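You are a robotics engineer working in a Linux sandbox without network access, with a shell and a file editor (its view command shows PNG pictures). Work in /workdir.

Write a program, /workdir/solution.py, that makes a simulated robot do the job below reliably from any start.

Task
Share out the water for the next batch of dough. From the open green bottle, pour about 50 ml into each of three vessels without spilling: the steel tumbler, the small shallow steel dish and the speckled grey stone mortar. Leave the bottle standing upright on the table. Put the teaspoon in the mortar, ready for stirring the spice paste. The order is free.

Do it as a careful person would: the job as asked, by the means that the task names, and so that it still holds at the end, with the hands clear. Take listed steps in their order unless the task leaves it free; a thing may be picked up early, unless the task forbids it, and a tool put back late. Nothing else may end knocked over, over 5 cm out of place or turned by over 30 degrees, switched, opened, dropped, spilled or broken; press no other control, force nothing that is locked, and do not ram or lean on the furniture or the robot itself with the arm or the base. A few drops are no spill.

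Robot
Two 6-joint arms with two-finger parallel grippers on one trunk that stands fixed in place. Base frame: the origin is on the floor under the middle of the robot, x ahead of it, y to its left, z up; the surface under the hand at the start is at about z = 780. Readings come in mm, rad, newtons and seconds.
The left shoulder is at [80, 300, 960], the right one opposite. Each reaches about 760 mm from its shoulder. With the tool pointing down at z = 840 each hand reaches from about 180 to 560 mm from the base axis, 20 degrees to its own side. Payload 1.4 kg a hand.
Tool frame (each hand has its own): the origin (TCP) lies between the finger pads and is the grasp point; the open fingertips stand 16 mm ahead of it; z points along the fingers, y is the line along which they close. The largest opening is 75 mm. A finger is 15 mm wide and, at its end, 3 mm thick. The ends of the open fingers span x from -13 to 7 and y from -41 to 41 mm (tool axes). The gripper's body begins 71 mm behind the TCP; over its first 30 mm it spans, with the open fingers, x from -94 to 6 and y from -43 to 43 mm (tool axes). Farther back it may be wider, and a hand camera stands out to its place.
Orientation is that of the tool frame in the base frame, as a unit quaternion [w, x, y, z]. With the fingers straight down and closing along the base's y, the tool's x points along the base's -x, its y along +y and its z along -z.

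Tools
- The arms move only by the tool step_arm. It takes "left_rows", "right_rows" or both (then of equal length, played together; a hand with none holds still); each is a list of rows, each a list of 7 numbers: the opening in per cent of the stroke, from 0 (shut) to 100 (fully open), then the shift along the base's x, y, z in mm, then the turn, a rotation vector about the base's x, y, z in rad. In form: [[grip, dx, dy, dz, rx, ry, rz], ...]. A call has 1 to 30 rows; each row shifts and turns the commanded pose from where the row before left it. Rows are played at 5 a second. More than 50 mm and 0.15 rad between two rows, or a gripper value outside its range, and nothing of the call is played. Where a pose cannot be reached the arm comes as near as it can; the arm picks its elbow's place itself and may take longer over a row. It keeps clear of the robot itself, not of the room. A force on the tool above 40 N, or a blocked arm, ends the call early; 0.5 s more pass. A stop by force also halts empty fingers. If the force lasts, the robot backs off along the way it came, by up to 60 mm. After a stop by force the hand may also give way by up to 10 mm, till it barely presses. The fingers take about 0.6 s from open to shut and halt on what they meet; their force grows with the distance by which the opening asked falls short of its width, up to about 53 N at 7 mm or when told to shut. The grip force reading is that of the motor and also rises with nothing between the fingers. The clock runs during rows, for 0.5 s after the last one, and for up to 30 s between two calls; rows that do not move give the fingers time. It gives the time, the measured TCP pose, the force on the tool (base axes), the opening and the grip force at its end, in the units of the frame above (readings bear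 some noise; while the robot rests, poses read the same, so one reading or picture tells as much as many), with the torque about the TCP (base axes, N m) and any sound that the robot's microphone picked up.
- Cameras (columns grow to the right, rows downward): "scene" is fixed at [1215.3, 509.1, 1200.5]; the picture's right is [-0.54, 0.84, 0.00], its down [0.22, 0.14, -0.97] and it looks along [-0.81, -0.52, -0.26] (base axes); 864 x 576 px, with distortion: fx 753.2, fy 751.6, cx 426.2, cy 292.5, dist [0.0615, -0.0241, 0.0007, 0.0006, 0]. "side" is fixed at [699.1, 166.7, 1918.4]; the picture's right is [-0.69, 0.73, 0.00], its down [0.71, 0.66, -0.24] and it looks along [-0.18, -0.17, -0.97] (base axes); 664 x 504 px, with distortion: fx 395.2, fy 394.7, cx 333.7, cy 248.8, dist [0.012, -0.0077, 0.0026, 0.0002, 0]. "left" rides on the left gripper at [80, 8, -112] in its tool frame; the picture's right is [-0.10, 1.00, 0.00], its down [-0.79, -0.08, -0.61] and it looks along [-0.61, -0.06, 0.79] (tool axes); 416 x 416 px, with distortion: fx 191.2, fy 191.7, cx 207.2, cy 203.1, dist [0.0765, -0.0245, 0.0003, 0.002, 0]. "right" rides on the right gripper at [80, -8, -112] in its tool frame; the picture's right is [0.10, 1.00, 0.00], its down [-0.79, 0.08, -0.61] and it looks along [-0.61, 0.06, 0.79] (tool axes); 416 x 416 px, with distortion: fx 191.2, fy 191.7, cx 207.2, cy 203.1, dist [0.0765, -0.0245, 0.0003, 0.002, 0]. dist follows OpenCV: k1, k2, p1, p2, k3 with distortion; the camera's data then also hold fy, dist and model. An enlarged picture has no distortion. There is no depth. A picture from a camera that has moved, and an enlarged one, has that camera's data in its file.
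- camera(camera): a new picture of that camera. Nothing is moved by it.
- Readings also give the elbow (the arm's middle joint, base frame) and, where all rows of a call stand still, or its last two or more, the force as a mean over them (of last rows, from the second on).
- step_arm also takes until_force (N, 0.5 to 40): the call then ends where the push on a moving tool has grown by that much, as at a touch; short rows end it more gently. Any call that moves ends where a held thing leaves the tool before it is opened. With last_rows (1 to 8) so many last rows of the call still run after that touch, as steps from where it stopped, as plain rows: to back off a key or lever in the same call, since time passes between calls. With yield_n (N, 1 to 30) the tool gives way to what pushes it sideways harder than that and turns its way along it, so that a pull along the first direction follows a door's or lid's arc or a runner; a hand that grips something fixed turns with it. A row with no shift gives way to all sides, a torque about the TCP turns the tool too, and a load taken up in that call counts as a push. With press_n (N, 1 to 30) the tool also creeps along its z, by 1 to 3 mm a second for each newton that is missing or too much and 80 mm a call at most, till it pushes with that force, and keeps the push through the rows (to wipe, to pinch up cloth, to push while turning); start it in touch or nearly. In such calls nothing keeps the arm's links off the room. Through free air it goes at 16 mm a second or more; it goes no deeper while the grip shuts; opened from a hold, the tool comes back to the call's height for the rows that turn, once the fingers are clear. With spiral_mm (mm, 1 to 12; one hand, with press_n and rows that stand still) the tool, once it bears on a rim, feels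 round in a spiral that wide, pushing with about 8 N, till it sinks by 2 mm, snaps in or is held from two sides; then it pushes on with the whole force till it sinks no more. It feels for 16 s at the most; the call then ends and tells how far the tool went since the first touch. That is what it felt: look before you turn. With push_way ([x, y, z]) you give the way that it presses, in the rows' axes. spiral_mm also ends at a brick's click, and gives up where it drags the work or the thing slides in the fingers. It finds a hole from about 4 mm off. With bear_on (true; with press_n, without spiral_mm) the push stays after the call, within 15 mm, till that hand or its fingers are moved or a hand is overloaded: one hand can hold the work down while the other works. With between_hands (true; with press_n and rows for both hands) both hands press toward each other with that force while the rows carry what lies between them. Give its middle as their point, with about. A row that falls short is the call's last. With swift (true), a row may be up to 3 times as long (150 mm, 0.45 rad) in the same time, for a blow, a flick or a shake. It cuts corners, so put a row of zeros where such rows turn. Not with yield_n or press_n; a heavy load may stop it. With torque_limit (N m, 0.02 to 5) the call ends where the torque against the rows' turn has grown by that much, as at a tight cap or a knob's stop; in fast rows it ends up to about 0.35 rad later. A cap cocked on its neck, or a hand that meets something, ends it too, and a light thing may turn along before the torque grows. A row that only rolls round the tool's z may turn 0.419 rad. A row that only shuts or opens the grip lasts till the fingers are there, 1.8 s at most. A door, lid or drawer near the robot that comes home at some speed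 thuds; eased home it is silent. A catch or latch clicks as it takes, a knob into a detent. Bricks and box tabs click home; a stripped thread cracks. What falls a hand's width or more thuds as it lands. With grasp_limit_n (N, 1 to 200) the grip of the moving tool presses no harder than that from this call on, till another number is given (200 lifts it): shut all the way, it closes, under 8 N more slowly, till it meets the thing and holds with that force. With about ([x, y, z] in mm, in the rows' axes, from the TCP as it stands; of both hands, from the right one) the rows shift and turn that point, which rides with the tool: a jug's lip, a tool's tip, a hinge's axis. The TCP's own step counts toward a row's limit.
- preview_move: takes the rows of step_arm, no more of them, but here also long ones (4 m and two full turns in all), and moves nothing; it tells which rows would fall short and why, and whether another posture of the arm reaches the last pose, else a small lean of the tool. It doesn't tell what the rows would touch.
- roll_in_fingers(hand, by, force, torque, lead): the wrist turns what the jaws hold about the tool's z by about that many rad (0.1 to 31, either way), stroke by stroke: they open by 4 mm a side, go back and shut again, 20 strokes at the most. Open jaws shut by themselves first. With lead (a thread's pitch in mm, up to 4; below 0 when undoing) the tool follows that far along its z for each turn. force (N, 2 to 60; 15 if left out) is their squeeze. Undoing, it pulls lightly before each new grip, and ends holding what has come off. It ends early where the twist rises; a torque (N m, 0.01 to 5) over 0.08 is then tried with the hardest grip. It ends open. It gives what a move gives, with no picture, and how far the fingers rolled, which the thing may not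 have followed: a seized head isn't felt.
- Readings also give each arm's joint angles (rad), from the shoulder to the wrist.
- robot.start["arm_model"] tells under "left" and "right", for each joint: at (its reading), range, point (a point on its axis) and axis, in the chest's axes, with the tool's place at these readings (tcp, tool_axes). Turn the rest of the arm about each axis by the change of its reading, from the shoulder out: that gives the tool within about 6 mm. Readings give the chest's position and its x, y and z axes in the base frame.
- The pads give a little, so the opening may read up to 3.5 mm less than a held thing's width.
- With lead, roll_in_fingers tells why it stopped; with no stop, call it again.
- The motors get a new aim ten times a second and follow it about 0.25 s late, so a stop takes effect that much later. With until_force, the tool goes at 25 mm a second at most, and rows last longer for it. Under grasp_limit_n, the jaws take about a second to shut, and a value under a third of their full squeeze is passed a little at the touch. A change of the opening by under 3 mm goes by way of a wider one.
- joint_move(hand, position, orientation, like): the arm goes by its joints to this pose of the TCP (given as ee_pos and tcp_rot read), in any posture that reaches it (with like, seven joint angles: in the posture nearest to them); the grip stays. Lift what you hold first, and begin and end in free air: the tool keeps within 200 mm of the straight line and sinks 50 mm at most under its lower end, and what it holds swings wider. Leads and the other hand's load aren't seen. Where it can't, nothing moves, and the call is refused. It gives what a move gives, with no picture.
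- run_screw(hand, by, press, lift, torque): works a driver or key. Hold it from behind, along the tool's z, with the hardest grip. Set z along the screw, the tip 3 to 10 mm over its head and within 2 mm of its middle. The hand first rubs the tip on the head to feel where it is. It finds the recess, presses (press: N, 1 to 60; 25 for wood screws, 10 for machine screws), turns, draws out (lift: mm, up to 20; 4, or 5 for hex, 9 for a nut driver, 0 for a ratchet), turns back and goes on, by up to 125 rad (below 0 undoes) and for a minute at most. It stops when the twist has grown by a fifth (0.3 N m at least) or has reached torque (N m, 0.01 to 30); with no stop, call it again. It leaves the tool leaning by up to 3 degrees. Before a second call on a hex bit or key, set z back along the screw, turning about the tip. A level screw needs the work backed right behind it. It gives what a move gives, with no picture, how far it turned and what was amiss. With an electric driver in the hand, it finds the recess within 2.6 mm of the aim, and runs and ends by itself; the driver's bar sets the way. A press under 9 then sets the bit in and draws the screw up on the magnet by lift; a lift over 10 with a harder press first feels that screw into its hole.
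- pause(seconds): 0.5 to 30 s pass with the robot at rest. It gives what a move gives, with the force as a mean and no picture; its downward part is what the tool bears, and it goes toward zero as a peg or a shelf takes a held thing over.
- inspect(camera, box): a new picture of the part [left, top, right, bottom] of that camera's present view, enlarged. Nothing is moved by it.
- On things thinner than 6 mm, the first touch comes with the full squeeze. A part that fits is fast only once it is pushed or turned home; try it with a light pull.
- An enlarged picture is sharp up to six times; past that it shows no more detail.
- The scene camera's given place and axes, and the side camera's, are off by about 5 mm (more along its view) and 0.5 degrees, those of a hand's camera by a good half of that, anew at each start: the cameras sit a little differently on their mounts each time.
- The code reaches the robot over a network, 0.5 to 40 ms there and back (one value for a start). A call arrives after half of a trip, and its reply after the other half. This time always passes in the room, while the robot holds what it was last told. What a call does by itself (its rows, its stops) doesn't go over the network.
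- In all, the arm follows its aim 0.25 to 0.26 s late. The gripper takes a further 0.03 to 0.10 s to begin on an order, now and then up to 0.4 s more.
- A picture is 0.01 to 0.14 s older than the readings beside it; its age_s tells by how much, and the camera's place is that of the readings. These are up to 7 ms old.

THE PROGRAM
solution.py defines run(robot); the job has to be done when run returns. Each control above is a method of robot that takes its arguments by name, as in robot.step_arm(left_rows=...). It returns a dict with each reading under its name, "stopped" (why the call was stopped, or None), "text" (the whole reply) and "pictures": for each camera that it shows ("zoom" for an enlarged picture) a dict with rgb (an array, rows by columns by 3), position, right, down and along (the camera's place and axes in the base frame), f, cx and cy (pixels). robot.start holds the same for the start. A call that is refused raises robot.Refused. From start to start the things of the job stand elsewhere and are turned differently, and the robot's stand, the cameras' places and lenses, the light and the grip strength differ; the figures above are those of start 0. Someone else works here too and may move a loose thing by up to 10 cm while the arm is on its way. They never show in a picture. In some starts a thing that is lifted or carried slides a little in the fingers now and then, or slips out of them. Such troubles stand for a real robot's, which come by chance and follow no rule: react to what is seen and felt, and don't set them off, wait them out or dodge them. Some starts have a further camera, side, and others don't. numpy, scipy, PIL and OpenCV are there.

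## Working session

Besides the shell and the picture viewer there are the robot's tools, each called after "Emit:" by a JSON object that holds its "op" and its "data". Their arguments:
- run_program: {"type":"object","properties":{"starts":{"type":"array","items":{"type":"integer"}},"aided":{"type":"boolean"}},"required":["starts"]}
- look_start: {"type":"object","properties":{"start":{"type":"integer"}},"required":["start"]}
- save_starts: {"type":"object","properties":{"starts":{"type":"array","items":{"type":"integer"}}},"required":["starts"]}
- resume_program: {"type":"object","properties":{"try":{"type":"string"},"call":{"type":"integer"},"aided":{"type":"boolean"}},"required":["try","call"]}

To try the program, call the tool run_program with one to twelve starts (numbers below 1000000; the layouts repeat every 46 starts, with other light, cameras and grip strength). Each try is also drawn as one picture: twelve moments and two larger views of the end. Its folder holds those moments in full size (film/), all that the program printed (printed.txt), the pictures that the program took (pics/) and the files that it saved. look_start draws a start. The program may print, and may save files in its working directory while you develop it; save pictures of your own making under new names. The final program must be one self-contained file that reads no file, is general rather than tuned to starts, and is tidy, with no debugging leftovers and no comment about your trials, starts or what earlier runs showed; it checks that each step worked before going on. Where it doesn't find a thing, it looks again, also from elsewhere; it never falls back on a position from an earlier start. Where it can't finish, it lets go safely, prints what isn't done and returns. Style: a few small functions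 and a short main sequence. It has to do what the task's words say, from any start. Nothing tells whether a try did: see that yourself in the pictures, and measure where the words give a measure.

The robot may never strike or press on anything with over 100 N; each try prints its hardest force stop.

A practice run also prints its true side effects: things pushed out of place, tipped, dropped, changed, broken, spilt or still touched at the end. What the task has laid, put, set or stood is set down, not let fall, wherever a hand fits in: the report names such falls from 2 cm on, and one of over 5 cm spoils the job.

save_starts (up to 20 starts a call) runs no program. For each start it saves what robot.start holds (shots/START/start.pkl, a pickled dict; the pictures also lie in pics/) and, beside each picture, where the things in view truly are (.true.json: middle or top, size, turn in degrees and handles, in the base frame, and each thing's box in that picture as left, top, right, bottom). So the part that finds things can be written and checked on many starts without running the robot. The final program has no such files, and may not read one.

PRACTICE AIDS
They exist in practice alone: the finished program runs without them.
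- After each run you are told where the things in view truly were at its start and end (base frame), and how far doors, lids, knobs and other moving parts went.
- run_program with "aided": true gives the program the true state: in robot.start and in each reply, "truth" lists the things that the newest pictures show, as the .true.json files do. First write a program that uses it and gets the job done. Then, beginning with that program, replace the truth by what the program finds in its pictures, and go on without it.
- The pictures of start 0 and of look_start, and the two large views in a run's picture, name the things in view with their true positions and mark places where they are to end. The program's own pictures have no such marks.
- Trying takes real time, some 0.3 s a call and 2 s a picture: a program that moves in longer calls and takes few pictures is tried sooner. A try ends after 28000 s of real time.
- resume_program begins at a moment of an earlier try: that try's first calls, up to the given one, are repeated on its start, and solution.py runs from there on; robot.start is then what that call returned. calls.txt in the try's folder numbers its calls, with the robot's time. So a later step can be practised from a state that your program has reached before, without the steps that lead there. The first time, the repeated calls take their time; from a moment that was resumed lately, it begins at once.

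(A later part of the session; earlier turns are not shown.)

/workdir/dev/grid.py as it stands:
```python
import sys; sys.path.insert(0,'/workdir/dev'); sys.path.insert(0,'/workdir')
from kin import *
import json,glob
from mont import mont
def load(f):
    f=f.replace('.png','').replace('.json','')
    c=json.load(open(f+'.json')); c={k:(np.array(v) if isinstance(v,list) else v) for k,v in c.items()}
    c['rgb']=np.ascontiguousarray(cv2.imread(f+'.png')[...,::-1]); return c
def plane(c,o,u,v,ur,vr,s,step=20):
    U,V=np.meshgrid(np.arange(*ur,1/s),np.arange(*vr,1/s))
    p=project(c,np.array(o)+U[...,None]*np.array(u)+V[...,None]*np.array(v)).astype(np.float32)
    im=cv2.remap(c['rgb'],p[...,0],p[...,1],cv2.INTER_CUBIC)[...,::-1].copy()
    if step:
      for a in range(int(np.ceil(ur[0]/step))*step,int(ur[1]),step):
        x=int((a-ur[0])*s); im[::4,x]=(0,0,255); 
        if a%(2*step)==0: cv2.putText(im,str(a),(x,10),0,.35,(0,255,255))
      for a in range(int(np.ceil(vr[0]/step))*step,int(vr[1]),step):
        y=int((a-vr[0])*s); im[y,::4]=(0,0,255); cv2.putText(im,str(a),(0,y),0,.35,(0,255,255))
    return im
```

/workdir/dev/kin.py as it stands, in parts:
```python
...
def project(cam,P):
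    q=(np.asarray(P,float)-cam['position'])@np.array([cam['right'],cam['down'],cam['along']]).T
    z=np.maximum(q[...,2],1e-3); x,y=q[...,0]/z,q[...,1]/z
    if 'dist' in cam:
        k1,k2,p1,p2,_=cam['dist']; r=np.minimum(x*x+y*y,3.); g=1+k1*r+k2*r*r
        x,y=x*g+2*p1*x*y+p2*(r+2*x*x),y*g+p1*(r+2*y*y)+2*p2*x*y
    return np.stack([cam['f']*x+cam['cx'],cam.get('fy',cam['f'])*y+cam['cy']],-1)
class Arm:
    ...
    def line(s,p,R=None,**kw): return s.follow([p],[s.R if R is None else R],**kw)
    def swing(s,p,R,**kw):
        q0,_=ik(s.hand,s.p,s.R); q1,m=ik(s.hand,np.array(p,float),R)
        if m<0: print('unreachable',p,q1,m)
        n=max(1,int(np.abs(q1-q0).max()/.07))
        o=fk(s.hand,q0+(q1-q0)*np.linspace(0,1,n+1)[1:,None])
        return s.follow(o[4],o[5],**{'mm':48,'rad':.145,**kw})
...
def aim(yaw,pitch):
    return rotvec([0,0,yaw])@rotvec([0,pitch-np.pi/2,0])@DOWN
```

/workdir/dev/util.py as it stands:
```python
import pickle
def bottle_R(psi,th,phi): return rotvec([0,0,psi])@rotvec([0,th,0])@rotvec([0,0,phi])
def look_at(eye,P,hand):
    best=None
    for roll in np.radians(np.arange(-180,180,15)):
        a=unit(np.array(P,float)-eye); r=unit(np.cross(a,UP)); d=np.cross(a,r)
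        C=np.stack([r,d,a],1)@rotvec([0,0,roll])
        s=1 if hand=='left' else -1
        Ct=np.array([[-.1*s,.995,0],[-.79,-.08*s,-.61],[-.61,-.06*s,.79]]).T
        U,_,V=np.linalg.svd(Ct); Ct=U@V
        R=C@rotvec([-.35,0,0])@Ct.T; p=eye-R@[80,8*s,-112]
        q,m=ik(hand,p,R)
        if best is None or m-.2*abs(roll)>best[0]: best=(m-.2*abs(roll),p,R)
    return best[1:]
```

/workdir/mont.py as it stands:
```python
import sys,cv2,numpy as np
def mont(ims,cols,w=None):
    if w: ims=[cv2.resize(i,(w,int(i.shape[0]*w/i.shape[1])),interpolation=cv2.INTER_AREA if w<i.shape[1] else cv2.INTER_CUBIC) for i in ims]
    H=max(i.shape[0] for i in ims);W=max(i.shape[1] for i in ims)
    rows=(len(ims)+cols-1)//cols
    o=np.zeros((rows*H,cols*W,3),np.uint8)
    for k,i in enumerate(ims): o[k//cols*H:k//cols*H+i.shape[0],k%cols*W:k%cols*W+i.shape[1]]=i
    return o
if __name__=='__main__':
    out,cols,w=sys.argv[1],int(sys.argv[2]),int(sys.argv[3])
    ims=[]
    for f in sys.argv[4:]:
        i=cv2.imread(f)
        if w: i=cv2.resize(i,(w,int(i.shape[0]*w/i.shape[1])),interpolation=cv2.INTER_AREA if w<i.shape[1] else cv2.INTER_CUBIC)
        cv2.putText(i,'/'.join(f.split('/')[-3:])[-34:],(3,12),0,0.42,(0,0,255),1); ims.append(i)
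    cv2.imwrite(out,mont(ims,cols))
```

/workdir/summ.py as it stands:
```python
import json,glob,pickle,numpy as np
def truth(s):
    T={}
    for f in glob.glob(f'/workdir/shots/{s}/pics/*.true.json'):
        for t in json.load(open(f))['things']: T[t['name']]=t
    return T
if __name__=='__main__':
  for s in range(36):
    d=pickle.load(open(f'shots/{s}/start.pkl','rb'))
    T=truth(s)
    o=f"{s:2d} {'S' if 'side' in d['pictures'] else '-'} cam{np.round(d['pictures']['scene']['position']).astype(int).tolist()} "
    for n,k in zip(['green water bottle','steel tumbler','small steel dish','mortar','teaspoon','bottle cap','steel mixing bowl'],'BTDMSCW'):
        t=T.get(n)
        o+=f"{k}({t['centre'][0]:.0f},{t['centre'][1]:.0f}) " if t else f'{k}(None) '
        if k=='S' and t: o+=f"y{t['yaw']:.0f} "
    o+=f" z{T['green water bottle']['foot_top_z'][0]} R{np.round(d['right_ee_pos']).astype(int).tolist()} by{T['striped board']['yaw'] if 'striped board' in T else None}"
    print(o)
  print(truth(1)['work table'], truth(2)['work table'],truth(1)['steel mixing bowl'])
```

Emit:
{"op": "run_program", "data": {"starts": [35], "aided": true}}

```text
start 35: the program ran to its end; ended at 88 s after 63 calls; force stops 0; side effects: bottle is still touched; picture: runs/007_start35/film.png
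truly, at the start (base frame, mm): green water bottle middle [529.0, -167.0, 907.0], turned 78.0 degrees; steel tumbler middle [575.0, -54.0, 828.0], turned 10.0 degrees; small steel dish middle [360.0, 43.0, 795.0], turned 65.0 degrees; mortar middle [487.0, -520.0, 825.0], turned -38.0 degrees; work table top [805.0, 300.0, 780.0], turned -90.0 degrees; teaspoon middle [322.0, -197.0, 787.0], turned 95.0 degrees; bottle cap middle [330.0, -90.0, 789.0], turned -90.0 degrees; striped board middle [672.0, 309.0, 788.0], turned -73.0 degrees; hanging ring middle [622.0, 463.0, 785.0], turned to -0.4 degrees (shut -1.0, open 100.0); dough strand middle [710.0, 305.0, 798.0]; kitchen scale tare button middle [654.0, -505.0, 799.0], slid to -0.0 (shut 0.0, open 2.0); kitchen scale middle [740.0, -450.0, 789.0], turned -90.0 degrees; dough scrap middle [726.0, 34.0, 794.0]; dough lump middle [780.0, 88.0, 812.0]; dough ring middle [824.0, 369.0, 786.0]; dough ring middle [828.0, 344.0, 786.0]
truly, at the end (base frame, mm): green water bottle middle [527.0, -168.0, 1051.0], turned 78.0 degrees; steel tumbler middle [575.0, -54.0, 828.0], turned 10.0 degrees; small steel dish middle [360.0, 43.0, 795.0], turned 65.0 degrees; mortar middle [487.0, -520.0, 825.0], turned -38.0 degrees; work table top [805.0, 300.0, 780.0], turned -90.0 degrees; teaspoon middle [322.0, -197.0, 787.0], turned 95.0 degrees; striped board middle [672.0, 309.0, 788.0], turned -73.0 degrees; hanging ring middle [622.0, 463.0, 785.0], turned to -0.4 degrees (shut -1.0, open 100.0); bottle cap middle [330.0, -90.0, 789.0], turned -90.0 degrees; dough strand middle [710.0, 305.0, 798.0]; dough scrap middle [726.0, 34.0, 794.0]; steel mixing bowl middle [785.0, 48.0, 821.0], turned -90.0 degrees; dough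 lump middle [780.0, 88.0, 812.0]; kitchen scale middle [740.0, -450.0, 789.0], turned -90.0 degrees; kitchen scale tare button middle [654.0, -505.0, 799.0], slid to -0.0 (shut 0.0, open 2.0); dough ring middle [824.0, 369.0, 786.0]
truly, parts that move: hanging ring turns from -1 (shut) to 100 (open) degrees: -0.4 at the start, -0.4 to -0.4 on the way, -0.4 at the end; kitchen scale tare button slides from 0 (shut) to 2 (open) mm: -0 at the start, -0 to -0 on the way, -0 at the end
0, 71.0, 254.0], 'yaw': 43.0, 'tilt': 93, 'foot_top_z': [872.0, 987.0]}
94 50.8 [ 376.7 -410.5  938.2] err [-2.5 -1.6 -6. ] [-1.5  0.9  0.4] open 71.1 27.4 F [-4.5, 6.4, -2.1] [-0.04, 0.05, 0.0] []
{'name': 'green water bottle', 'centre': [393.0, -421.0, 932.0], 'size': [73.0, 71.0, 254.0], 'yaw': 42.0, 'tilt': 95, 'foot_top_z': [872.0, 993.0]}
95 56.2 [ 376.2 -409.8  940.3] err [-3.3 -0.6 -6.4] [-1.6  0.8  0.5] open 70.7 27.3 F [-2.6, 3.3, -1.4] [-0.07, 0.05, 0.04] []
{'name': 'green water bottle', 'centre': [392.0, -420.0, 934.0], 'size': [73.0, 71.0, 254.0], 'yaw': 42.0, 'tilt': 95, 'foot_top_z': [872.0, 996.0]}
96 61.7 [ 377.7 -409.7  943.9] err [-2.1 -0.1 -5.2] [-1.2  0.6  0.4] open 70.7 27.4 F [-5.4, 7.3, -1.7] [0.0, -0.04, 0.0] []
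{'name': 'green water bottle', 'centre': [393.0, -420.0, 938.0], 'size': [73.0, 71.0, 254.0], 'yaw': 41.0, 'tilt': 97, 'foot_top_z': [873.0, 1002.0]}
t: 66.4
left_ee_pos: [397.3, 300.3, 885.5]
left_tcp_rot: [0.001, 0.0, 1.0, -0.004]
left_force: [-0.3, -0.5, 0.6]
left_mean force: [0.0, 0.13, 0.05]
left_ft_torque: [0.01, 0.02, 0.01]
left_opening: 75.0
left_gripper_force: 0.0
left_joint angles: [-0.005, 0.466, 0.0, 1.627, 1.047, 1.562, -0.005]
left_elbow: [197.5, 301.6, 1194.2]
right_ee_pos: [378.0, -409.5, 944.2]
right_tcp_rot: [0.071, 0.344, 0.839, 0.416]
right_force: [-1.6, 2.7, -2.1]
right_mean force: [-2.42, 3.27, -1.9]
right_ft_torque: [-0.08, 0.05, 0.07]
right_opening: 70.9
right_gripper_force: 26.3
right_joint angles: [-0.714, 0.503, 0.0, 1.607, 1.211, 0.714, -0.017]
right_elbow: [170.8, -394.7, 1192.8]
chest position: [0.1, -0.1, 959.9]
chest axes: [[1.0, 0.0, 0.0], [0.0, 1.0, 0.0], [0.0, 0.0, 1.0]]
97 67.2 [ 378.2 -410.5  948. ] err [-2.  -0.5 -3.6] [-1.2  0.7  0.1] open 70.9 26.5 F [-1.9, 4.0, -2.0] [-0.05, 0.03, 0.01] []
{'name': 'green water bottle', 'centre': [394.0, -421.0, 941.0], 'size': [73.0, 71.0, 254.0], 'yaw': 40.0, 'tilt': 98, 'foot_top_z': [874.0, 1008.0]}
98 72.7 [ 378.5 -410.7  950.1] err [-2.1 -0.3 -3.9] [-1.2  0.8  0.4] open 70.9 26.2 F [-2.0, 4.8, -1.4] [-0.05, 0.04, 0.02] []
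{'name': 'green water bottle', 'centre': [394.0, -421.0, 943.0], 'size': [73.0, 71.0, 254.0], 'yaw': 39.0, 'tilt': 99, 'foot_top_z': [874.0, 1012.0]}
0 82.2 [ 467.6 -496.1 1051.3] err [-0.9  2.1 -6.7] [1.1 1.1 0. ] open 70.9 26.2 F [-0.1, 0.1, -2.4] [0.01, -0.05, 0.03] []
after {'name': 'green water bottle', 'centre': [527.0, -168.0, 1051.0], 'size': [73.0, 71.0, 254.0], 'yaw': 78.0, 'tilt': 4, 'foot_top_z': [921.0, 1182.0]}
```

```bash
cd /workdir; d=$(ls -d runs/* | tail -1); cut -c1-160 $d/printed.txt | head -24; ls $d/pics/*.png | xargs -n1 basename | tr '\n' ' '
```

```text
pre 10.4 [ 464.4 -168.7  897.3] err [ 0.  -1.7 -1.5] [0.1 0.2 0.1] open 75.0 0.0 F [-3.8, -1.5, 3.2] [-0.02, 0.08, -0.02] []
at 12.7 [ 530.1 -167.2  896.3] err [-1.9 -0.2  4.6] [ 0.6 -0.7 -0. ] open 75.0 0.1 F [-1.9, 0.3, 1.7] [0.07, -0.01, -0.02] []
shut 14.3 [ 530.5 -167.   896.6] err [-1.5  0.   4.9] [ 0.7 -0.7  0. ] open 71.2 26.3 F [-2.6, -0.5, 1.7] [0.07, -0.03, 0.01] []
up 17.0 [ 525.7 -168.  1024.8] err [ -6.3  -1.  -26.9] [-1.4  4.3  0.2] open 71.2 26.4 F [0.9, 0.0, -7.1] [0.12, -0.19, 0.05] []
first {'name': 'green water bottle', 'centre': [525.0, -167.0, 1035.0], 'size': [73.0, 71.0, 254.0], 'yaw': 78.0, 'tilt': 6, 'foot_top_z': [904.0, 1167.0]}
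85 27.3 [ 374.  -408.5  913.3] err [-3.7 -1.  -8.6] [-2.   1.   0.4] open 71.1 26.0 F [-4.5, 6.7, -3.0] [-0.05, 0.02, -0.05] []
88 28.4 [ 374.3 -408.5  920.4] err [-3.6 -0.8 -9. ] [-1.7  0.9  0.5] open 71.1 26.3 F [-3.6, 5.6, -2.1] [-0.09, 0.03, -0.05] []
{'name': 'green water bottle', 'centre': [390.0, -419.0, 917.0], 'size': [73.0, 71.0, 254.0], 'yaw': 47.0, 'tilt': 88, 'foot_top_z': [863.0, 970.0]}
90 34.1 [ 375.1 -409.7  925.4] err [-3.1 -1.7 -9. ] [-1.9  0.8  0.4] open 71.1 26.0 F [-4.5, 7.0, -2.9] [-0.1, 0.0, -0.02] []
{'name': 'green water bottle', 'centre': [391.0, -420.0, 921.0], 'size': [73.0, 71.0, 254.0], 'yaw': 45.0, 'tilt': 90, 'foot_top_z': [870.0, 972.0]}
92 39.8 [ 376.1 -410.6  931.5] err [-2.5 -2.2 -7.8] [-1.9  1.1  0.5] open 71.1 26.5 F [-2.5, 4.2, -2.4] [-0.04, 0.02, -0.01] []
{'name': 'green water bottle', 'centre': [392.0, -421.0, 926.0], 'size': [73.0, 71.0, 254.0], 'yaw': 44.0, 'tilt': 93, 'foot_top_z': [871.0, 982.0]}
93 45.2 [ 375.8 -410.   935.2] err [-3.1 -1.4 -6.6] [-1.8  0.8  0.4] open 71.1 25.6 F [-3.0, 2.8, -1.9] [-0.01, 0.0, 0.0] []
{'name': 'green water bottle', 'centre': [392.0, -421.0, 930.0], 'size': [73.0, 71.0, 254.0], 'yaw': 43.0, 'tilt': 93, 'foot_top_z': [872.0, 987.0]}
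94 50.8 [ 376.7 -410.5  938.2] err [-2.5 -1.6 -6. ] [-1.5  0.9  0.4] open 71.1 27.4 F [-4.5, 6.4, -2.1] [-0.04, 0.05, 0.0] []
{'name': 'green water bottle', 'centre': [393.0, -421.0, 932.0], 'size': [73.0, 71.0, 254.0], 'yaw': 42.0, 'tilt': 95, 'foot_top_z': [872.0, 993.0]}
95 56.2 [ 376.2 -409.8  940.3] err [-3.3 -0.6 -6.4] [-1.6  0.8  0.5] open 70.7 27.3 F [-2.6, 3.3, -1.4] [-0.07, 0.05, 0.04] []
{'name': 'green water bottle', 'centre': [392.0, -420.0, 934.0], 'size': [73.0, 71.0, 254.0], 'yaw': 42.0, 'tilt': 95, 'foot_top_z': [872.0, 996.0]}
96 61.7 [ 377.7 -409.7  943.9] err [-2.1 -0.1 -5.2] [-1.2  0.6  0.4] open 70.7 27.4 F [-5.4, 7.3, -1.7] [0.0, -0.04, 0.0] []
{'name': 'green water bottle', 'centre': [393.0, -420.0, 938.0], 'size': [73.0, 71.0, 254.0], 'yaw': 41.0, 'tilt': 97, 'foot_top_z': [873.0, 1002.0]}
t: 66.4
left_ee_pos: [397.3, 300.3, 885.5]
left_tcp_rot: [0.001, 0.0, 1.0, -0.004]
left_force: [-0.3, -0.5, 0.6]
000_left.png 000_right.png 000_scene.png 000_side.png 011_zoom.png 012_zoom.png 018_zoom.png 020_zoom.png 021_zoom.png 024_zoom.png 026_zoom.png 027_zoom.png 030_zoom.png 032_zoom.png 033_zoom.png 036_zoom.png 038_zoom.png 039_zoom.png 042_zoom.png 044_zoom.png 045_zoom.png 048_zoom.png 050_zoom.png 051_zoom.png 054_zoom.png 056_zoom.png 057_zoom.png 060_zoom.png 062_zoom.png 063_zoom.png 066_zoom.png 068_zoom.png 069_zoom.png 075_zoom.png 076_zoom.png 077_zoom.png 
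```

```bash
cd /workdir; d=runs/007_start35; python3 - <<'E'
import cv2
from mont import mont
ims=[]
for k in [18,20,24,26,30,32,36,38,42,44,48,50,54,56,60,62,66,68]:
    i=cv2.imread(f'runs/007_start35/pics/{k:03d}_zoom.png')[130:490,280:600].copy(); cv2.putText(i,str(k),(3,15),0,.5,(0,0,255)); ims.append(i)
cv2.imwrite('v/a.png',mont(ims,6))
E
python3 mont.py v/b.png 4 480 $d/pics/{011,012,075,076,021,045,069,077}_zoom.png
```

```text
(no output)
```

View /workdir/v/a.png

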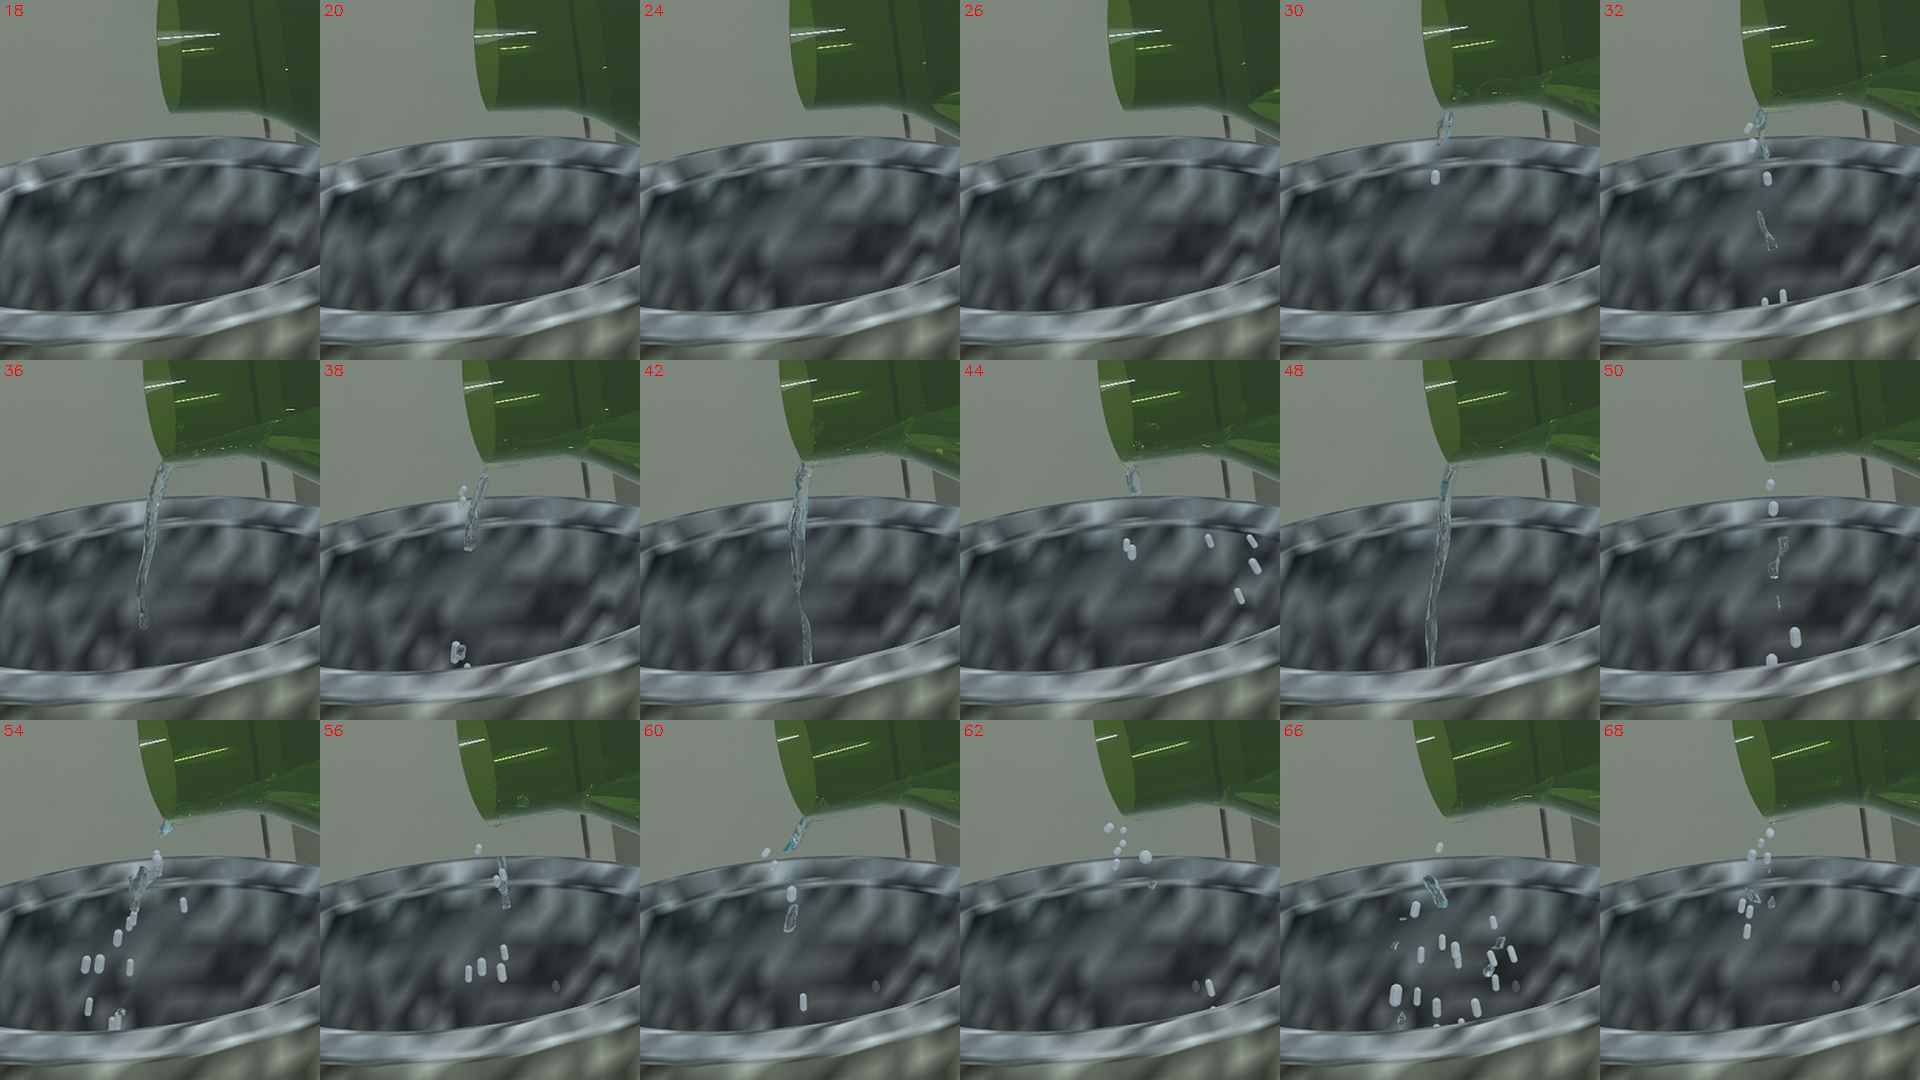

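View /workdir/v/b.png

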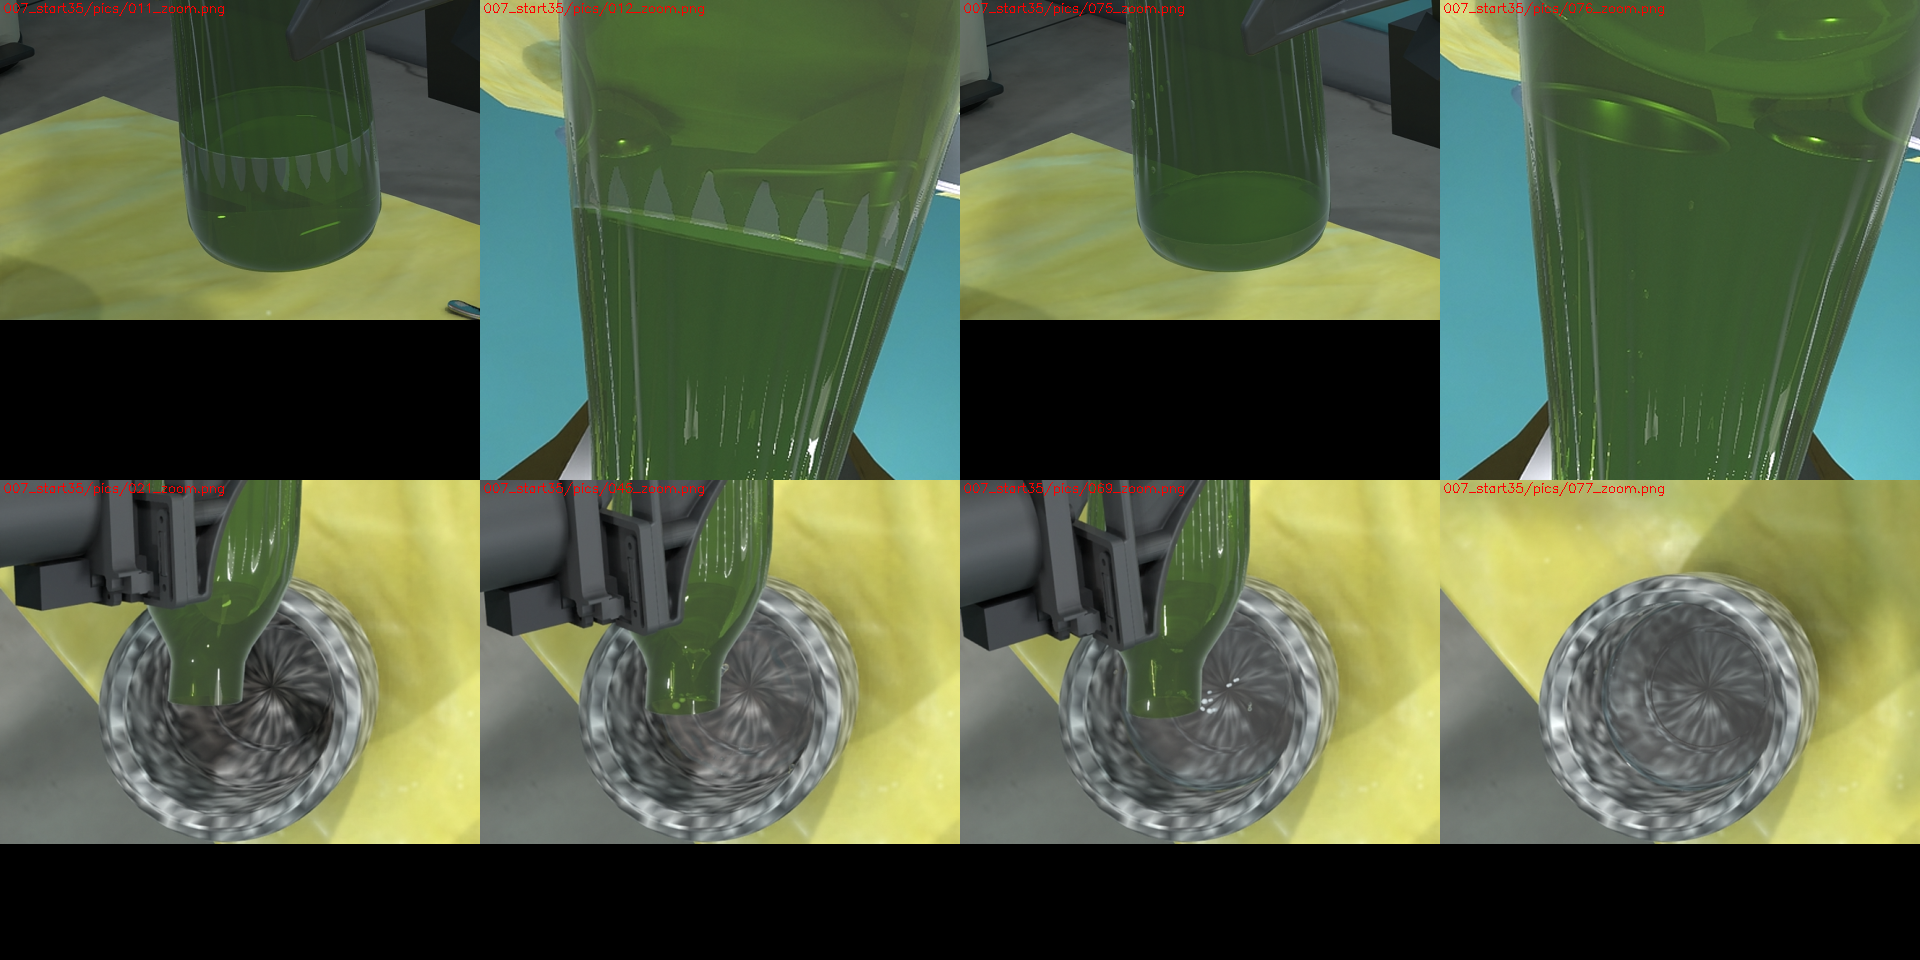

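```bash
cd /workdir; for d in runs/006_start35 runs/007_start35; do stat -c '%y %n' $d/solution.py $d/pics/000_left.png $d/printed.txt $d/film.png; done; stat -c '%y %n' dev/e4.py dev/e3.py; python3 - <<'E'
import numpy as np
Z=np.array([0,3,10,23,43,53,73,103,133,153,173,183,193,203,213,223,233,236,254.]);Rr=np.array([30,34,36.3,36.4,36.1,36,35.2,34.5,35.3,36,36.4,36.1,35,32.3,28.5,22.6,16.7,16.3,16.3])-.7
z=np.arange(1,254,.5); r=np.interp(z,Z,Rr)
def V(th,head):
    th=np.radians(th); hs=max(235*np.cos(th)-15.6*np.sin(th),254*np.cos(th)-15.6*np.sin(th))+head
    d=np.clip((z*np.cos(th)-hs)/np.sin(th)/r,-1,1)
    return ((r*r*(np.arccos(d)-d*np.sqrt(1-d*d)))[z<=(235 if th>np.pi/2 else 254)]).sum()*.5/1000
for th in range(88,108): print(th,[round(V(th,h)) for h in (0,3,5,7,9)])
for h in (5,11,20,30,34,40,46): print(h,round((np.pi*r*r)[z<h].sum()*.5/1000))
E
```

```text
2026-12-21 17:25:47.528689191 +0000 runs/006_start35/solution.py
1970-01-01 00:00:00.000000000 +0000 runs/006_start35/pics/000_left.png
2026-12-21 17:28:36.003356083 +0000 runs/006_start35/printed.txt
1970-01-01 00:00:00.000000000 +0000 runs/006_start35/film.png
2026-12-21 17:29:59.056272906 +0000 runs/007_start35/solution.py
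1970-01-01 00:00:00.000000000 +0000 runs/007_start35/pics/000_left.png
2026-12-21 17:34:55.031356083 +0000 runs/007_start35/printed.txt
1970-01-01 00:00:00.000000000 +0000 runs/007_start35/film.png
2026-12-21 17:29:30.971356083 +0000 dev/e4.py
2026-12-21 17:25:15.807356083 +0000 dev/e3.py
88 [252, 297, 328, 360, 392]
89 [216, 260, 290, 322, 354]
90 [181, 223, 253, 284, 316]
91 [152, 192, 221, 250, 280]
92 [124, 163, 191, 219, 248]
93 [99, 136, 162, 190, 218]
94 [77, 111, 135, 161, 189]
95 [58, 88, 111, 135, 161]
96 [45, 70, 90, 112, 136]
97 [36, 57, 73, 92, 114]
98 [30, 47, 61, 78, 96]
99 [25, 40, 53, 67, 83]
100 [21, 35, 46, 58, 72]
101 [18, 30, 40, 51, 64]
102 [15, 26, 35, 45, 57]
103 [12, 22, 31, 40, 51]
104 [10, 19, 27, 36, 46]
105 [8, 17, 24, 32, 41]
106 [7, 15, 21, 29, 37]
107 [6, 13, 19, 26, 34]
5 13
11 36
20 72
30 112
34 128
40 152
46 175
```

```bash
cd /workdir; cat > dev/e5.py <<'E'
import pickle
def run(robot):
    A=Arm(robot,'right'); L=Arm(robot,'left')
    for a in (A,L): a.line(a.p+[0,0,80]); a.line([a.p[0]-40,a.p[1],1090],aim(0,np.radians(70)))
    out=[]
    def shot(n,tag):
        r=robot.camera(camera=n); out.append((tag,n,r['pictures'][n],r['truth'],A.last if n=='right' else L.last)); return r['pictures'][n]
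    A.swing([330,-300,1160],aim(0,np.radians(72))); L.swing([330,150,1160],aim(-.2,np.radians(72)))
    shot('right','A');shot('left','A');shot('scene','A')
    if 'side' in robot.start['pictures']: shot('side','A')
    A.swing([430,-250,1200],aim(0.1,np.radians(52))); L.swing([400,130,1200],aim(-.5,np.radians(52)))
    shot('right','B');shot('left','B')
    pickle.dump(out,open('survey.pkl','wb'))
E
cat dev/kin.py dev/util.py dev/e5.py > solution.py
```

```text
(no output)
```

Emit:
{"op": "run_program", "data": {"starts": [1,2,6,17,18,29], "aided": true}}

```text
start 1: the program ran to its end; ended at 12 s after 14 calls; force stops 0; side effects: none; picture: runs/008_start1/film.png
truly, at the start (base frame, mm): green water bottle middle [308.0, -183.0, 907.0], turned -7.0 degrees; steel tumbler middle [623.0, -182.0, 828.0], turned 138.0 degrees; small steel dish middle [476.0, -1.0, 795.0], turned 138.0 degrees; mortar middle [465.0, -240.0, 825.0], turned 112.0 degrees; work table top [805.0, 350.0, 780.0], turned -90.0 degrees; teaspoon middle [299.0, -289.0, 787.0], turned -145.0 degrees; bottle cap middle [330.0, -40.0, 789.0], turned -90.0 degrees; striped board middle [672.0, 359.0, 788.0], turned -73.0 degrees; hanging ring middle [622.0, 513.0, 785.0], turned to -0.4 degrees (shut -1.0, open 100.0); dough strand middle [710.0, 355.0, 798.0]; kitchen scale tare button middle [654.0, -455.0, 799.0], slid to -0.0 (shut 0.0, open 2.0); dough scrap middle [726.0, 84.0, 794.0]; dough lump middle [780.0, 138.0, 812.0]; steel mixing bowl middle [785.0, 98.0, 821.0], turned -90.0 degrees
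truly, at the end (base frame, mm): green water bottle middle [308.0, -183.0, 907.0], turned -7.0 degrees; steel tumbler middle [623.0, -182.0, 828.0], turned 138.0 degrees; small steel dish middle [476.0, -1.0, 795.0], turned 138.0 degrees; mortar middle [465.0, -240.0, 825.0], turned 112.0 degrees; work table top [805.0, 350.0, 780.0], turned -90.0 degrees; teaspoon middle [299.0, -289.0, 787.0], turned -145.0 degrees; bottle cap middle [330.0, -40.0, 789.0], turned -90.0 degrees
truly, parts that move: hanging ring turns from -1 (shut) to 100 (open) degrees: -0.4 at the start, -0.4 to -0.4 on the way, -0.4 at the end; kitchen scale tare button slides from 0 (shut) to 2 (open) mm: -0 at the start, -0 to -0 on the way, -0 at the end
unreachable [330, -300, 1160] [0.         0.16222056 0.84486402 1.82034881 1.57079633 0.        ] -0.28434881331616024
unreachable [330, 150, 1160] [0.51665484 0.40614424 0.48948655 1.94648289 1.66717008 0.30210404] -0.4104828875512294
unreachable [430, -250, 1200] [0.14191981 0.44698042 0.31675381 1.71505966 1.59660004 0.03304059] -0.17905965689633252
unreachable [400, 130, 1200] [ 0.45577426  0.4957951   0.2405      1.74254699  1.54357376 -0.03485897] -0.20654699255843734

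start 2: the program ran to its end; ended at 11 s after 14 calls; force stops 0; side effects: none; picture: runs/008_start2/film.png
truly, at the start (base frame, mm): green water bottle middle [711.0, -112.0, 907.0], turned 123.0 degrees; steel tumbler middle [636.0, -33.0, 828.0], turned 24.0 degrees; small steel dish middle [414.0, -37.0, 795.0], turned -69.0 degrees; mortar middle [788.0, -402.0, 825.0], turned 144.0 degrees; work table top [534.0, 463.0, 780.0], turned -45.0 degrees; teaspoon middle [677.0, -366.0, 787.0], turned -135.0 degrees; striped board middle [433.0, 376.0, 788.0], turned -28.0 degrees; dough strand middle [463.0, 400.0, 798.0]; bottle cap middle [474.0, -148.0, 789.0], turned -45.0 degrees; dough ring middle [519.0, 510.0, 786.0]; dough ring middle [540.0, 499.0, 786.0]; dough ring middle [499.0, 525.0, 786.0]; dough ring middle [563.0, 490.0, 786.0]; dough ring middle [481.0, 541.0, 786.0]; dough lump middle [666.0, 296.0, 812.0]; dough ring middle [588.0, 487.0, 786.0]
truly, at the end (base frame, mm): green water bottle middle [711.0, -112.0, 907.0], turned 123.0 degrees; steel tumbler middle [636.0, -33.0, 828.0], turned 24.0 degrees; small steel dish middle [414.0, -37.0, 795.0], turned -69.0 degrees; mortar middle [788.0, -402.0, 825.0], turned 144.0 degrees; work table top [534.0, 463.0, 780.0], turned -45.0 degrees; teaspoon middle [677.0, -366.0, 787.0], turned -135.0 degrees; bottle cap middle [474.0, -148.0, 789.0], turned -45.0 degrees; striped board middle [433.0, 376.0, 788.0], turned -28.0 degrees; dough strand middle [463.0, 400.0, 798.0]; dough lump middle [666.0, 296.0, 812.0]; steel mixing bowl middle [698.0, 271.0, 821.0], turned -45.0 degrees; dough scrap middle [666.0, 219.0, 794.0]
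unreachable [330, -300, 1160] [0.         0.16222056 0.84486402 1.82034881 1.57079633 0.        ] -0.28434881331616024
unreachable [330, 150, 1160] [0.51665484 0.40614424 0.48948655 1.94648289 1.66717008 0.30210404] -0.4104828875512294
unreachable [430, -250, 1200] [0.14191981 0.44698042 0.31675381 1.71505966 1.59660004 0.03304059] -0.17905965689633252
unreachable [400, 130, 1200] [ 0.45577426  0.4957951   0.2405      1.74254699  1.54357376 -0.03485897] -0.20654699255843734

start 6: the program ran to its end; ended at 11 s after 14 calls; force stops 0; side effects: none; picture: runs/008_start6/film.png
truly, at the start (base frame, mm): green water bottle middle [425.0, -228.0, 907.0], turned 82.0 degrees; steel tumbler middle [657.0, -199.0, 828.0], turned 38.0 degrees; small steel dish middle [481.0, 101.0, 795.0], turned -158.0 degrees; mortar middle [443.0, -399.0, 825.0], turned 73.0 degrees; work table top [805.0, 350.0, 780.0], turned -90.0 degrees; teaspoon middle [322.0, -334.0, 787.0], turned -81.0 degrees; kitchen scale tare button middle [654.0, -455.0, 799.0], slid to -0.0 (shut 0.0, open 2.0); kitchen scale middle [740.0, -400.0, 789.0], turned -90.0 degrees; striped board middle [672.0, 359.0, 788.0], turned -73.0 degrees; bottle cap middle [330.0, -40.0, 789.0], turned -90.0 degrees; dough strand middle [710.0, 355.0, 798.0]; dough scrap middle [726.0, 84.0, 794.0]; dough lump middle [780.0, 138.0, 812.0]; steel mixing bowl middle [785.0, 98.0, 821.0], turned -90.0 degrees
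truly, at the end (base frame, mm): green water bottle middle [425.0, -228.0, 907.0], turned 82.0 degrees; steel tumbler middle [657.0, -199.0, 828.0], turned 38.0 degrees; small steel dish middle [481.0, 101.0, 795.0], turned -158.0 degrees; mortar middle [443.0, -399.0, 825.0], turned 73.0 degrees; work table top [805.0, 350.0, 780.0], turned -90.0 degrees; teaspoon middle [322.0, -334.0, 787.0], turned -81.0 degrees; kitchen scale tare button middle [654.0, -455.0, 799.0], slid to -0.0 (shut 0.0, open 2.0); bottle cap middle [330.0, -40.0, 789.0], turned -90.0 degrees
truly, parts that move: kitchen scale tare button slides from 0 (shut) to 2 (open) mm: -0 at the start, -0 to -0 on the way, -0 at the end
unreachable [330, -300, 1160] [0.         0.16222056 0.84486402 1.82034881 1.57079633 0.        ] -0.28434881331616024
unreachable [330, 150, 1160] [0.51665484 0.40614424 0.48948655 1.94648289 1.66717008 0.30210404] -0.4104828875512294
unreachable [430, -250, 1200] [0.14191981 0.44698042 0.31675381 1.71505966 1.59660004 0.03304059] -0.17905965689633252
unreachable [400, 130, 1200] [ 0.45577426  0.4957951   0.2405      1.74254699  1.54357376 -0.03485897] -0.20654699255843734

start 17: the program ran to its end; ended at 12 s after 14 calls; force stops 0; side effects: none; picture: runs/008_start17/film.png
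truly, at the start (base frame, mm): green water bottle middle [347.0, 252.0, 907.0], turned -152.0 degrees; steel tumbler middle [639.0, 379.0, 828.0], turned -101.0 degrees; small steel dish middle [433.0, 354.0, 795.0], turned 157.0 degrees; mortar middle [581.0, -10.0, 825.0], turned -54.0 degrees; work table top [322.0, 817.0, 780.0], turned -45.0 degrees; teaspoon middle [369.0, 6.0, 787.0], turned 131.0 degrees; bottle cap middle [262.0, 205.0, 789.0], turned -45.0 degrees; dough scrap middle [454.0, 572.0, 794.0]; steel mixing bowl middle [486.0, 625.0, 821.0], turned -45.0 degrees; dough lump middle [454.0, 649.0, 812.0]; kitchen scale middle [806.0, 240.0, 789.0], turned -45.0 degrees; kitchen scale tare button middle [784.0, 141.0, 799.0], slid to -0.0 (shut 0.0, open 2.0)
truly, at the end (base frame, mm): green water bottle middle [347.0, 252.0, 907.0], turned -152.0 degrees; steel tumbler middle [639.0, 379.0, 828.0], turned -101.0 degrees; small steel dish middle [433.0, 354.0, 795.0], turned 157.0 degrees; mortar middle [581.0, -10.0, 825.0], turned -54.0 degrees; work table top [322.0, 817.0, 780.0], turned -45.0 degrees; teaspoon middle [369.0, 6.0, 787.0], turned 131.0 degrees; bottle cap middle [262.0, 205.0, 789.0], turned -45.0 degrees
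truly, parts that move: kitchen scale tare button slides from 0 (shut) to 2 (open) mm: -0 at the start, -0 to -0 on the way, -0 at the end
unreachable [330, -300, 1160] [0.         0.16222056 0.84486402 1.82034881 1.57079633 0.        ] -0.28434881331616024
unreachable [330, 150, 1160] [0.51665484 0.40614424 0.48948655 1.94648289 1.66717008 0.30210404] -0.4104828875512294
unreachable [430, -250, 1200] [0.14191981 0.44698042 0.31675381 1.71505966 1.59660004 0.03304059] -0.17905965689633252
unreachable [400, 130, 1200] [ 0.45577426  0.4957951   0.2405      1.74254699  1.54357376 -0.03485897] -0.20654699255843734

start 18: the program ran to its end; ended at 11 s after 14 calls; force stops 0; side effects: none; picture: runs/008_start18/film.png
truly, at the start (base frame, mm): green water bottle middle [286.0, -134.0, 907.0], turned -161.0 degrees; steel tumbler middle [527.0, 101.0, 828.0], turned -150.0 degrees; small steel dish middle [405.0, 45.0, 795.0], turned -78.0 degrees; mortar middle [468.0, -213.0, 825.0], turned 7.0 degrees; work table top [755.0, 500.0, 780.0], turned -90.0 degrees; teaspoon middle [283.0, -236.0, 787.0], turned -2.0 degrees; kitchen scale tare button middle [604.0, -305.0, 799.0], slid to -0.0 (shut 0.0, open 2.0); bottle cap middle [280.0, 110.0, 789.0], turned -90.0 degrees; dough scrap middle [676.0, 234.0, 794.0]; kitchen scale middle [690.0, -250.0, 789.0], turned -90.0 degrees; striped board middle [622.0, 509.0, 788.0], turned -73.0 degrees; dough lump middle [730.0, 288.0, 812.0]; dough strand middle [660.0, 505.0, 798.0]; steel mixing bowl middle [735.0, 248.0, 821.0], turned -90.0 degrees
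truly, at the end (base frame, mm): green water bottle middle [286.0, -134.0, 907.0], turned -161.0 degrees; steel tumbler middle [527.0, 101.0, 828.0], turned -150.0 degrees; small steel dish middle [405.0, 45.0, 795.0], turned -78.0 degrees; mortar middle [468.0, -213.0, 825.0], turned 7.0 degrees; work table top [755.0, 500.0, 780.0], turned -90.0 degrees; teaspoon middle [283.0, -236.0, 787.0], turned -2.0 degrees; kitchen scale tare button middle [604.0, -305.0, 799.0], slid to -0.0 (shut 0.0, open 2.0); bottle cap middle [280.0, 110.0, 789.0], turned -90.0 degrees; kitchen scale middle [690.0, -250.0, 789.0], turned -90.0 degrees; dough scrap middle [676.0, 234.0, 794.0]
truly, parts that move: kitchen scale tare button slides from 0 (shut) to 2 (open) mm: -0 at the start, -0 to -0 on the way, -0 at the end
unreachable [330, -300, 1160] [0.         0.16222056 0.84486402 1.82034881 1.57079633 0.        ] -0.28434881331616024
unreachable [330, 150, 1160] [0.51665484 0.40614424 0.48948655 1.94648289 1.66717008 0.30210404] -0.4104828875512294
unreachable [430, -250, 1200] [0.14191981 0.44698042 0.31675381 1.71505966 1.59660004 0.03304059] -0.17905965689633252
unreachable [400, 130, 1200] [ 0.45577426  0.4957951   0.2405      1.74254699  1.54357376 -0.03485897] -0.20654699255843734

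start 29: the program ran to its end; ended at 12 s after 14 calls; force stops 0; side effects: none; picture: runs/008_start29/film.png
truly, at the start (base frame, mm): green water bottle middle [400.0, -210.0, 907.0], turned -82.0 degrees; steel tumbler middle [724.0, -174.0, 828.0], turned 20.0 degrees; small steel dish middle [421.0, 166.0, 795.0], turned -140.0 degrees; mortar middle [477.0, -446.0, 825.0], turned 111.0 degrees; work table top [805.0, 350.0, 780.0], turned -90.0 degrees; teaspoon middle [286.0, -393.0, 787.0], turned -77.0 degrees; kitchen scale tare button middle [654.0, -455.0, 799.0], slid to -0.0 (shut 0.0, open 2.0); kitchen scale middle [740.0, -400.0, 789.0], turned -90.0 degrees; striped board middle [672.0, 359.0, 788.0], turned -73.0 degrees; bottle cap middle [330.0, -40.0, 789.0], turned -90.0 degrees; dough strand middle [710.0, 355.0, 798.0]; dough scrap middle [726.0, 84.0, 794.0]; dough lump middle [780.0, 138.0, 812.0]; steel mixing bowl middle [785.0, 98.0, 821.0], turned -90.0 degrees
truly, at the end (base frame, mm): green water bottle middle [400.0, -210.0, 907.0], turned -82.0 degrees; steel tumbler middle [724.0, -174.0, 828.0], turned 20.0 degrees; small steel dish middle [421.0, 166.0, 795.0], turned -140.0 degrees; mortar middle [477.0, -446.0, 825.0], turned 111.0 degrees; work table top [805.0, 350.0, 780.0], turned -90.0 degrees; teaspoon middle [286.0, -393.0, 787.0], turned -77.0 degrees; bottle cap middle [330.0, -40.0, 789.0], turned -90.0 degrees; kitchen scale tare button middle [654.0, -455.0, 799.0], slid to -0.0 (shut 0.0, open 2.0)
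truly, parts that move: kitchen scale tare button slides from 0 (shut) to 2 (open) mm: -0 at the start, -0 to -0 on the way, -0 at the end
unreachable [330, -300, 1160] [0.         0.16222056 0.84486402 1.82034881 1.57079633 0.        ] -0.28434881331616024
unreachable [330, 150, 1160] [0.51665484 0.40614424 0.48948655 1.94648289 1.66717008 0.30210404] -0.4104828875512294
unreachable [430, -250, 1200] [0.14191981 0.44698042 0.31675381 1.71505966 1.59660004 0.03304059] -0.17905965689633252
unreachable [400, 130, 1200] [ 0.45577426  0.4957951   0.2405      1.74254699  1.54357376 -0.03485897] -0.20654699255843734
```

```bash
cd /workdir; ls runs; ls runs/008*; stat -c '%y %n' runs/*/printed.txt | tail -6
```

```text
003_start0
004_start22
005_start4
006_start35
007_start35
008_start1
008_start17
008_start18
008_start2
008_start29
008_start6
runs/008_start1:
calls.txt
film
film.png
pics
printed.txt
solution.py
survey.pkl

runs/008_start17:
calls.txt
film
film.png
pics
printed.txt
solution.py
survey.pkl

runs/008_start18:
calls.txt
film
film.png
pics
printed.txt
solution.py
survey.pkl

runs/008_start2:
calls.txt
film
film.png
pics
printed.txt
solution.py
survey.pkl

runs/008_start29:
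calls.txt
film
film.png
pics
printed.txt
solution.py
survey.pkl

runs/008_start6:
calls.txt
film
film.png
pics
printed.txt
solution.py
survey.pkl
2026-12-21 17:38:24.743356083 +0000 runs/008_start1/printed.txt
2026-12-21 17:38:49.879356083 +0000 runs/008_start17/printed.txt
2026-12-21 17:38:23.019356083 +0000 runs/008_start18/printed.txt
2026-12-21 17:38:22.679356083 +0000 runs/008_start2/printed.txt
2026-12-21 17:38:51.451356083 +0000 runs/008_start29/printed.txt
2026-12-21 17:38:25.379356083 +0000 runs/008_start6/printed.txt
```

```bash
cd /workdir; python3 - <<'E'
import sys; sys.path.insert(0,'dev')
from grid import *
from summ import truth
import pickle
ims=[]
for s in (1,2,6,17,18,29):
    T=truth(s)
    for tag,n,c,tr,last in pickle.load(open(f'runs/008_start{s}/survey.pkl','rb')):
        if n not in('left','right'): continue
        im=c['rgb'][...,::-1].copy()
        for k,r in (('steel tumbler',36),('small steel dish',50.5),('mortar',64),('green water bottle',16),('bottle cap',20)):
            t=T[k]; a=np.linspace(0,6.283,20)
            p=project(c,np.stack([t['centre'][0]+r*np.cos(a),t['centre'][1]+r*np.sin(a),a*0+t['foot_top_z'][1]],1))
            for x,y in p: cv2.circle(im,(int(x),int(y)),0,(0,0,255))
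        if s in(1,2,17): ims.append(im[:340])
        if s==1: print(tag,n,c['position'],c['along'])
cv2.imwrite('v/a.png',mont(ims,4))
E
```

```text
A right [ 167.  -308.2 1184.3] [ 0.842   0.0622 -0.5359]
A left [ 249.1  274.7 1189.9] [ 0.8382 -0.106  -0.535 ]
B right [ 245.  -272.6 1181.3] [ 0.9605  0.1618 -0.2268]
B left [ 307.2  294.9 1186. ] [ 0.8855 -0.4059 -0.2265]
```

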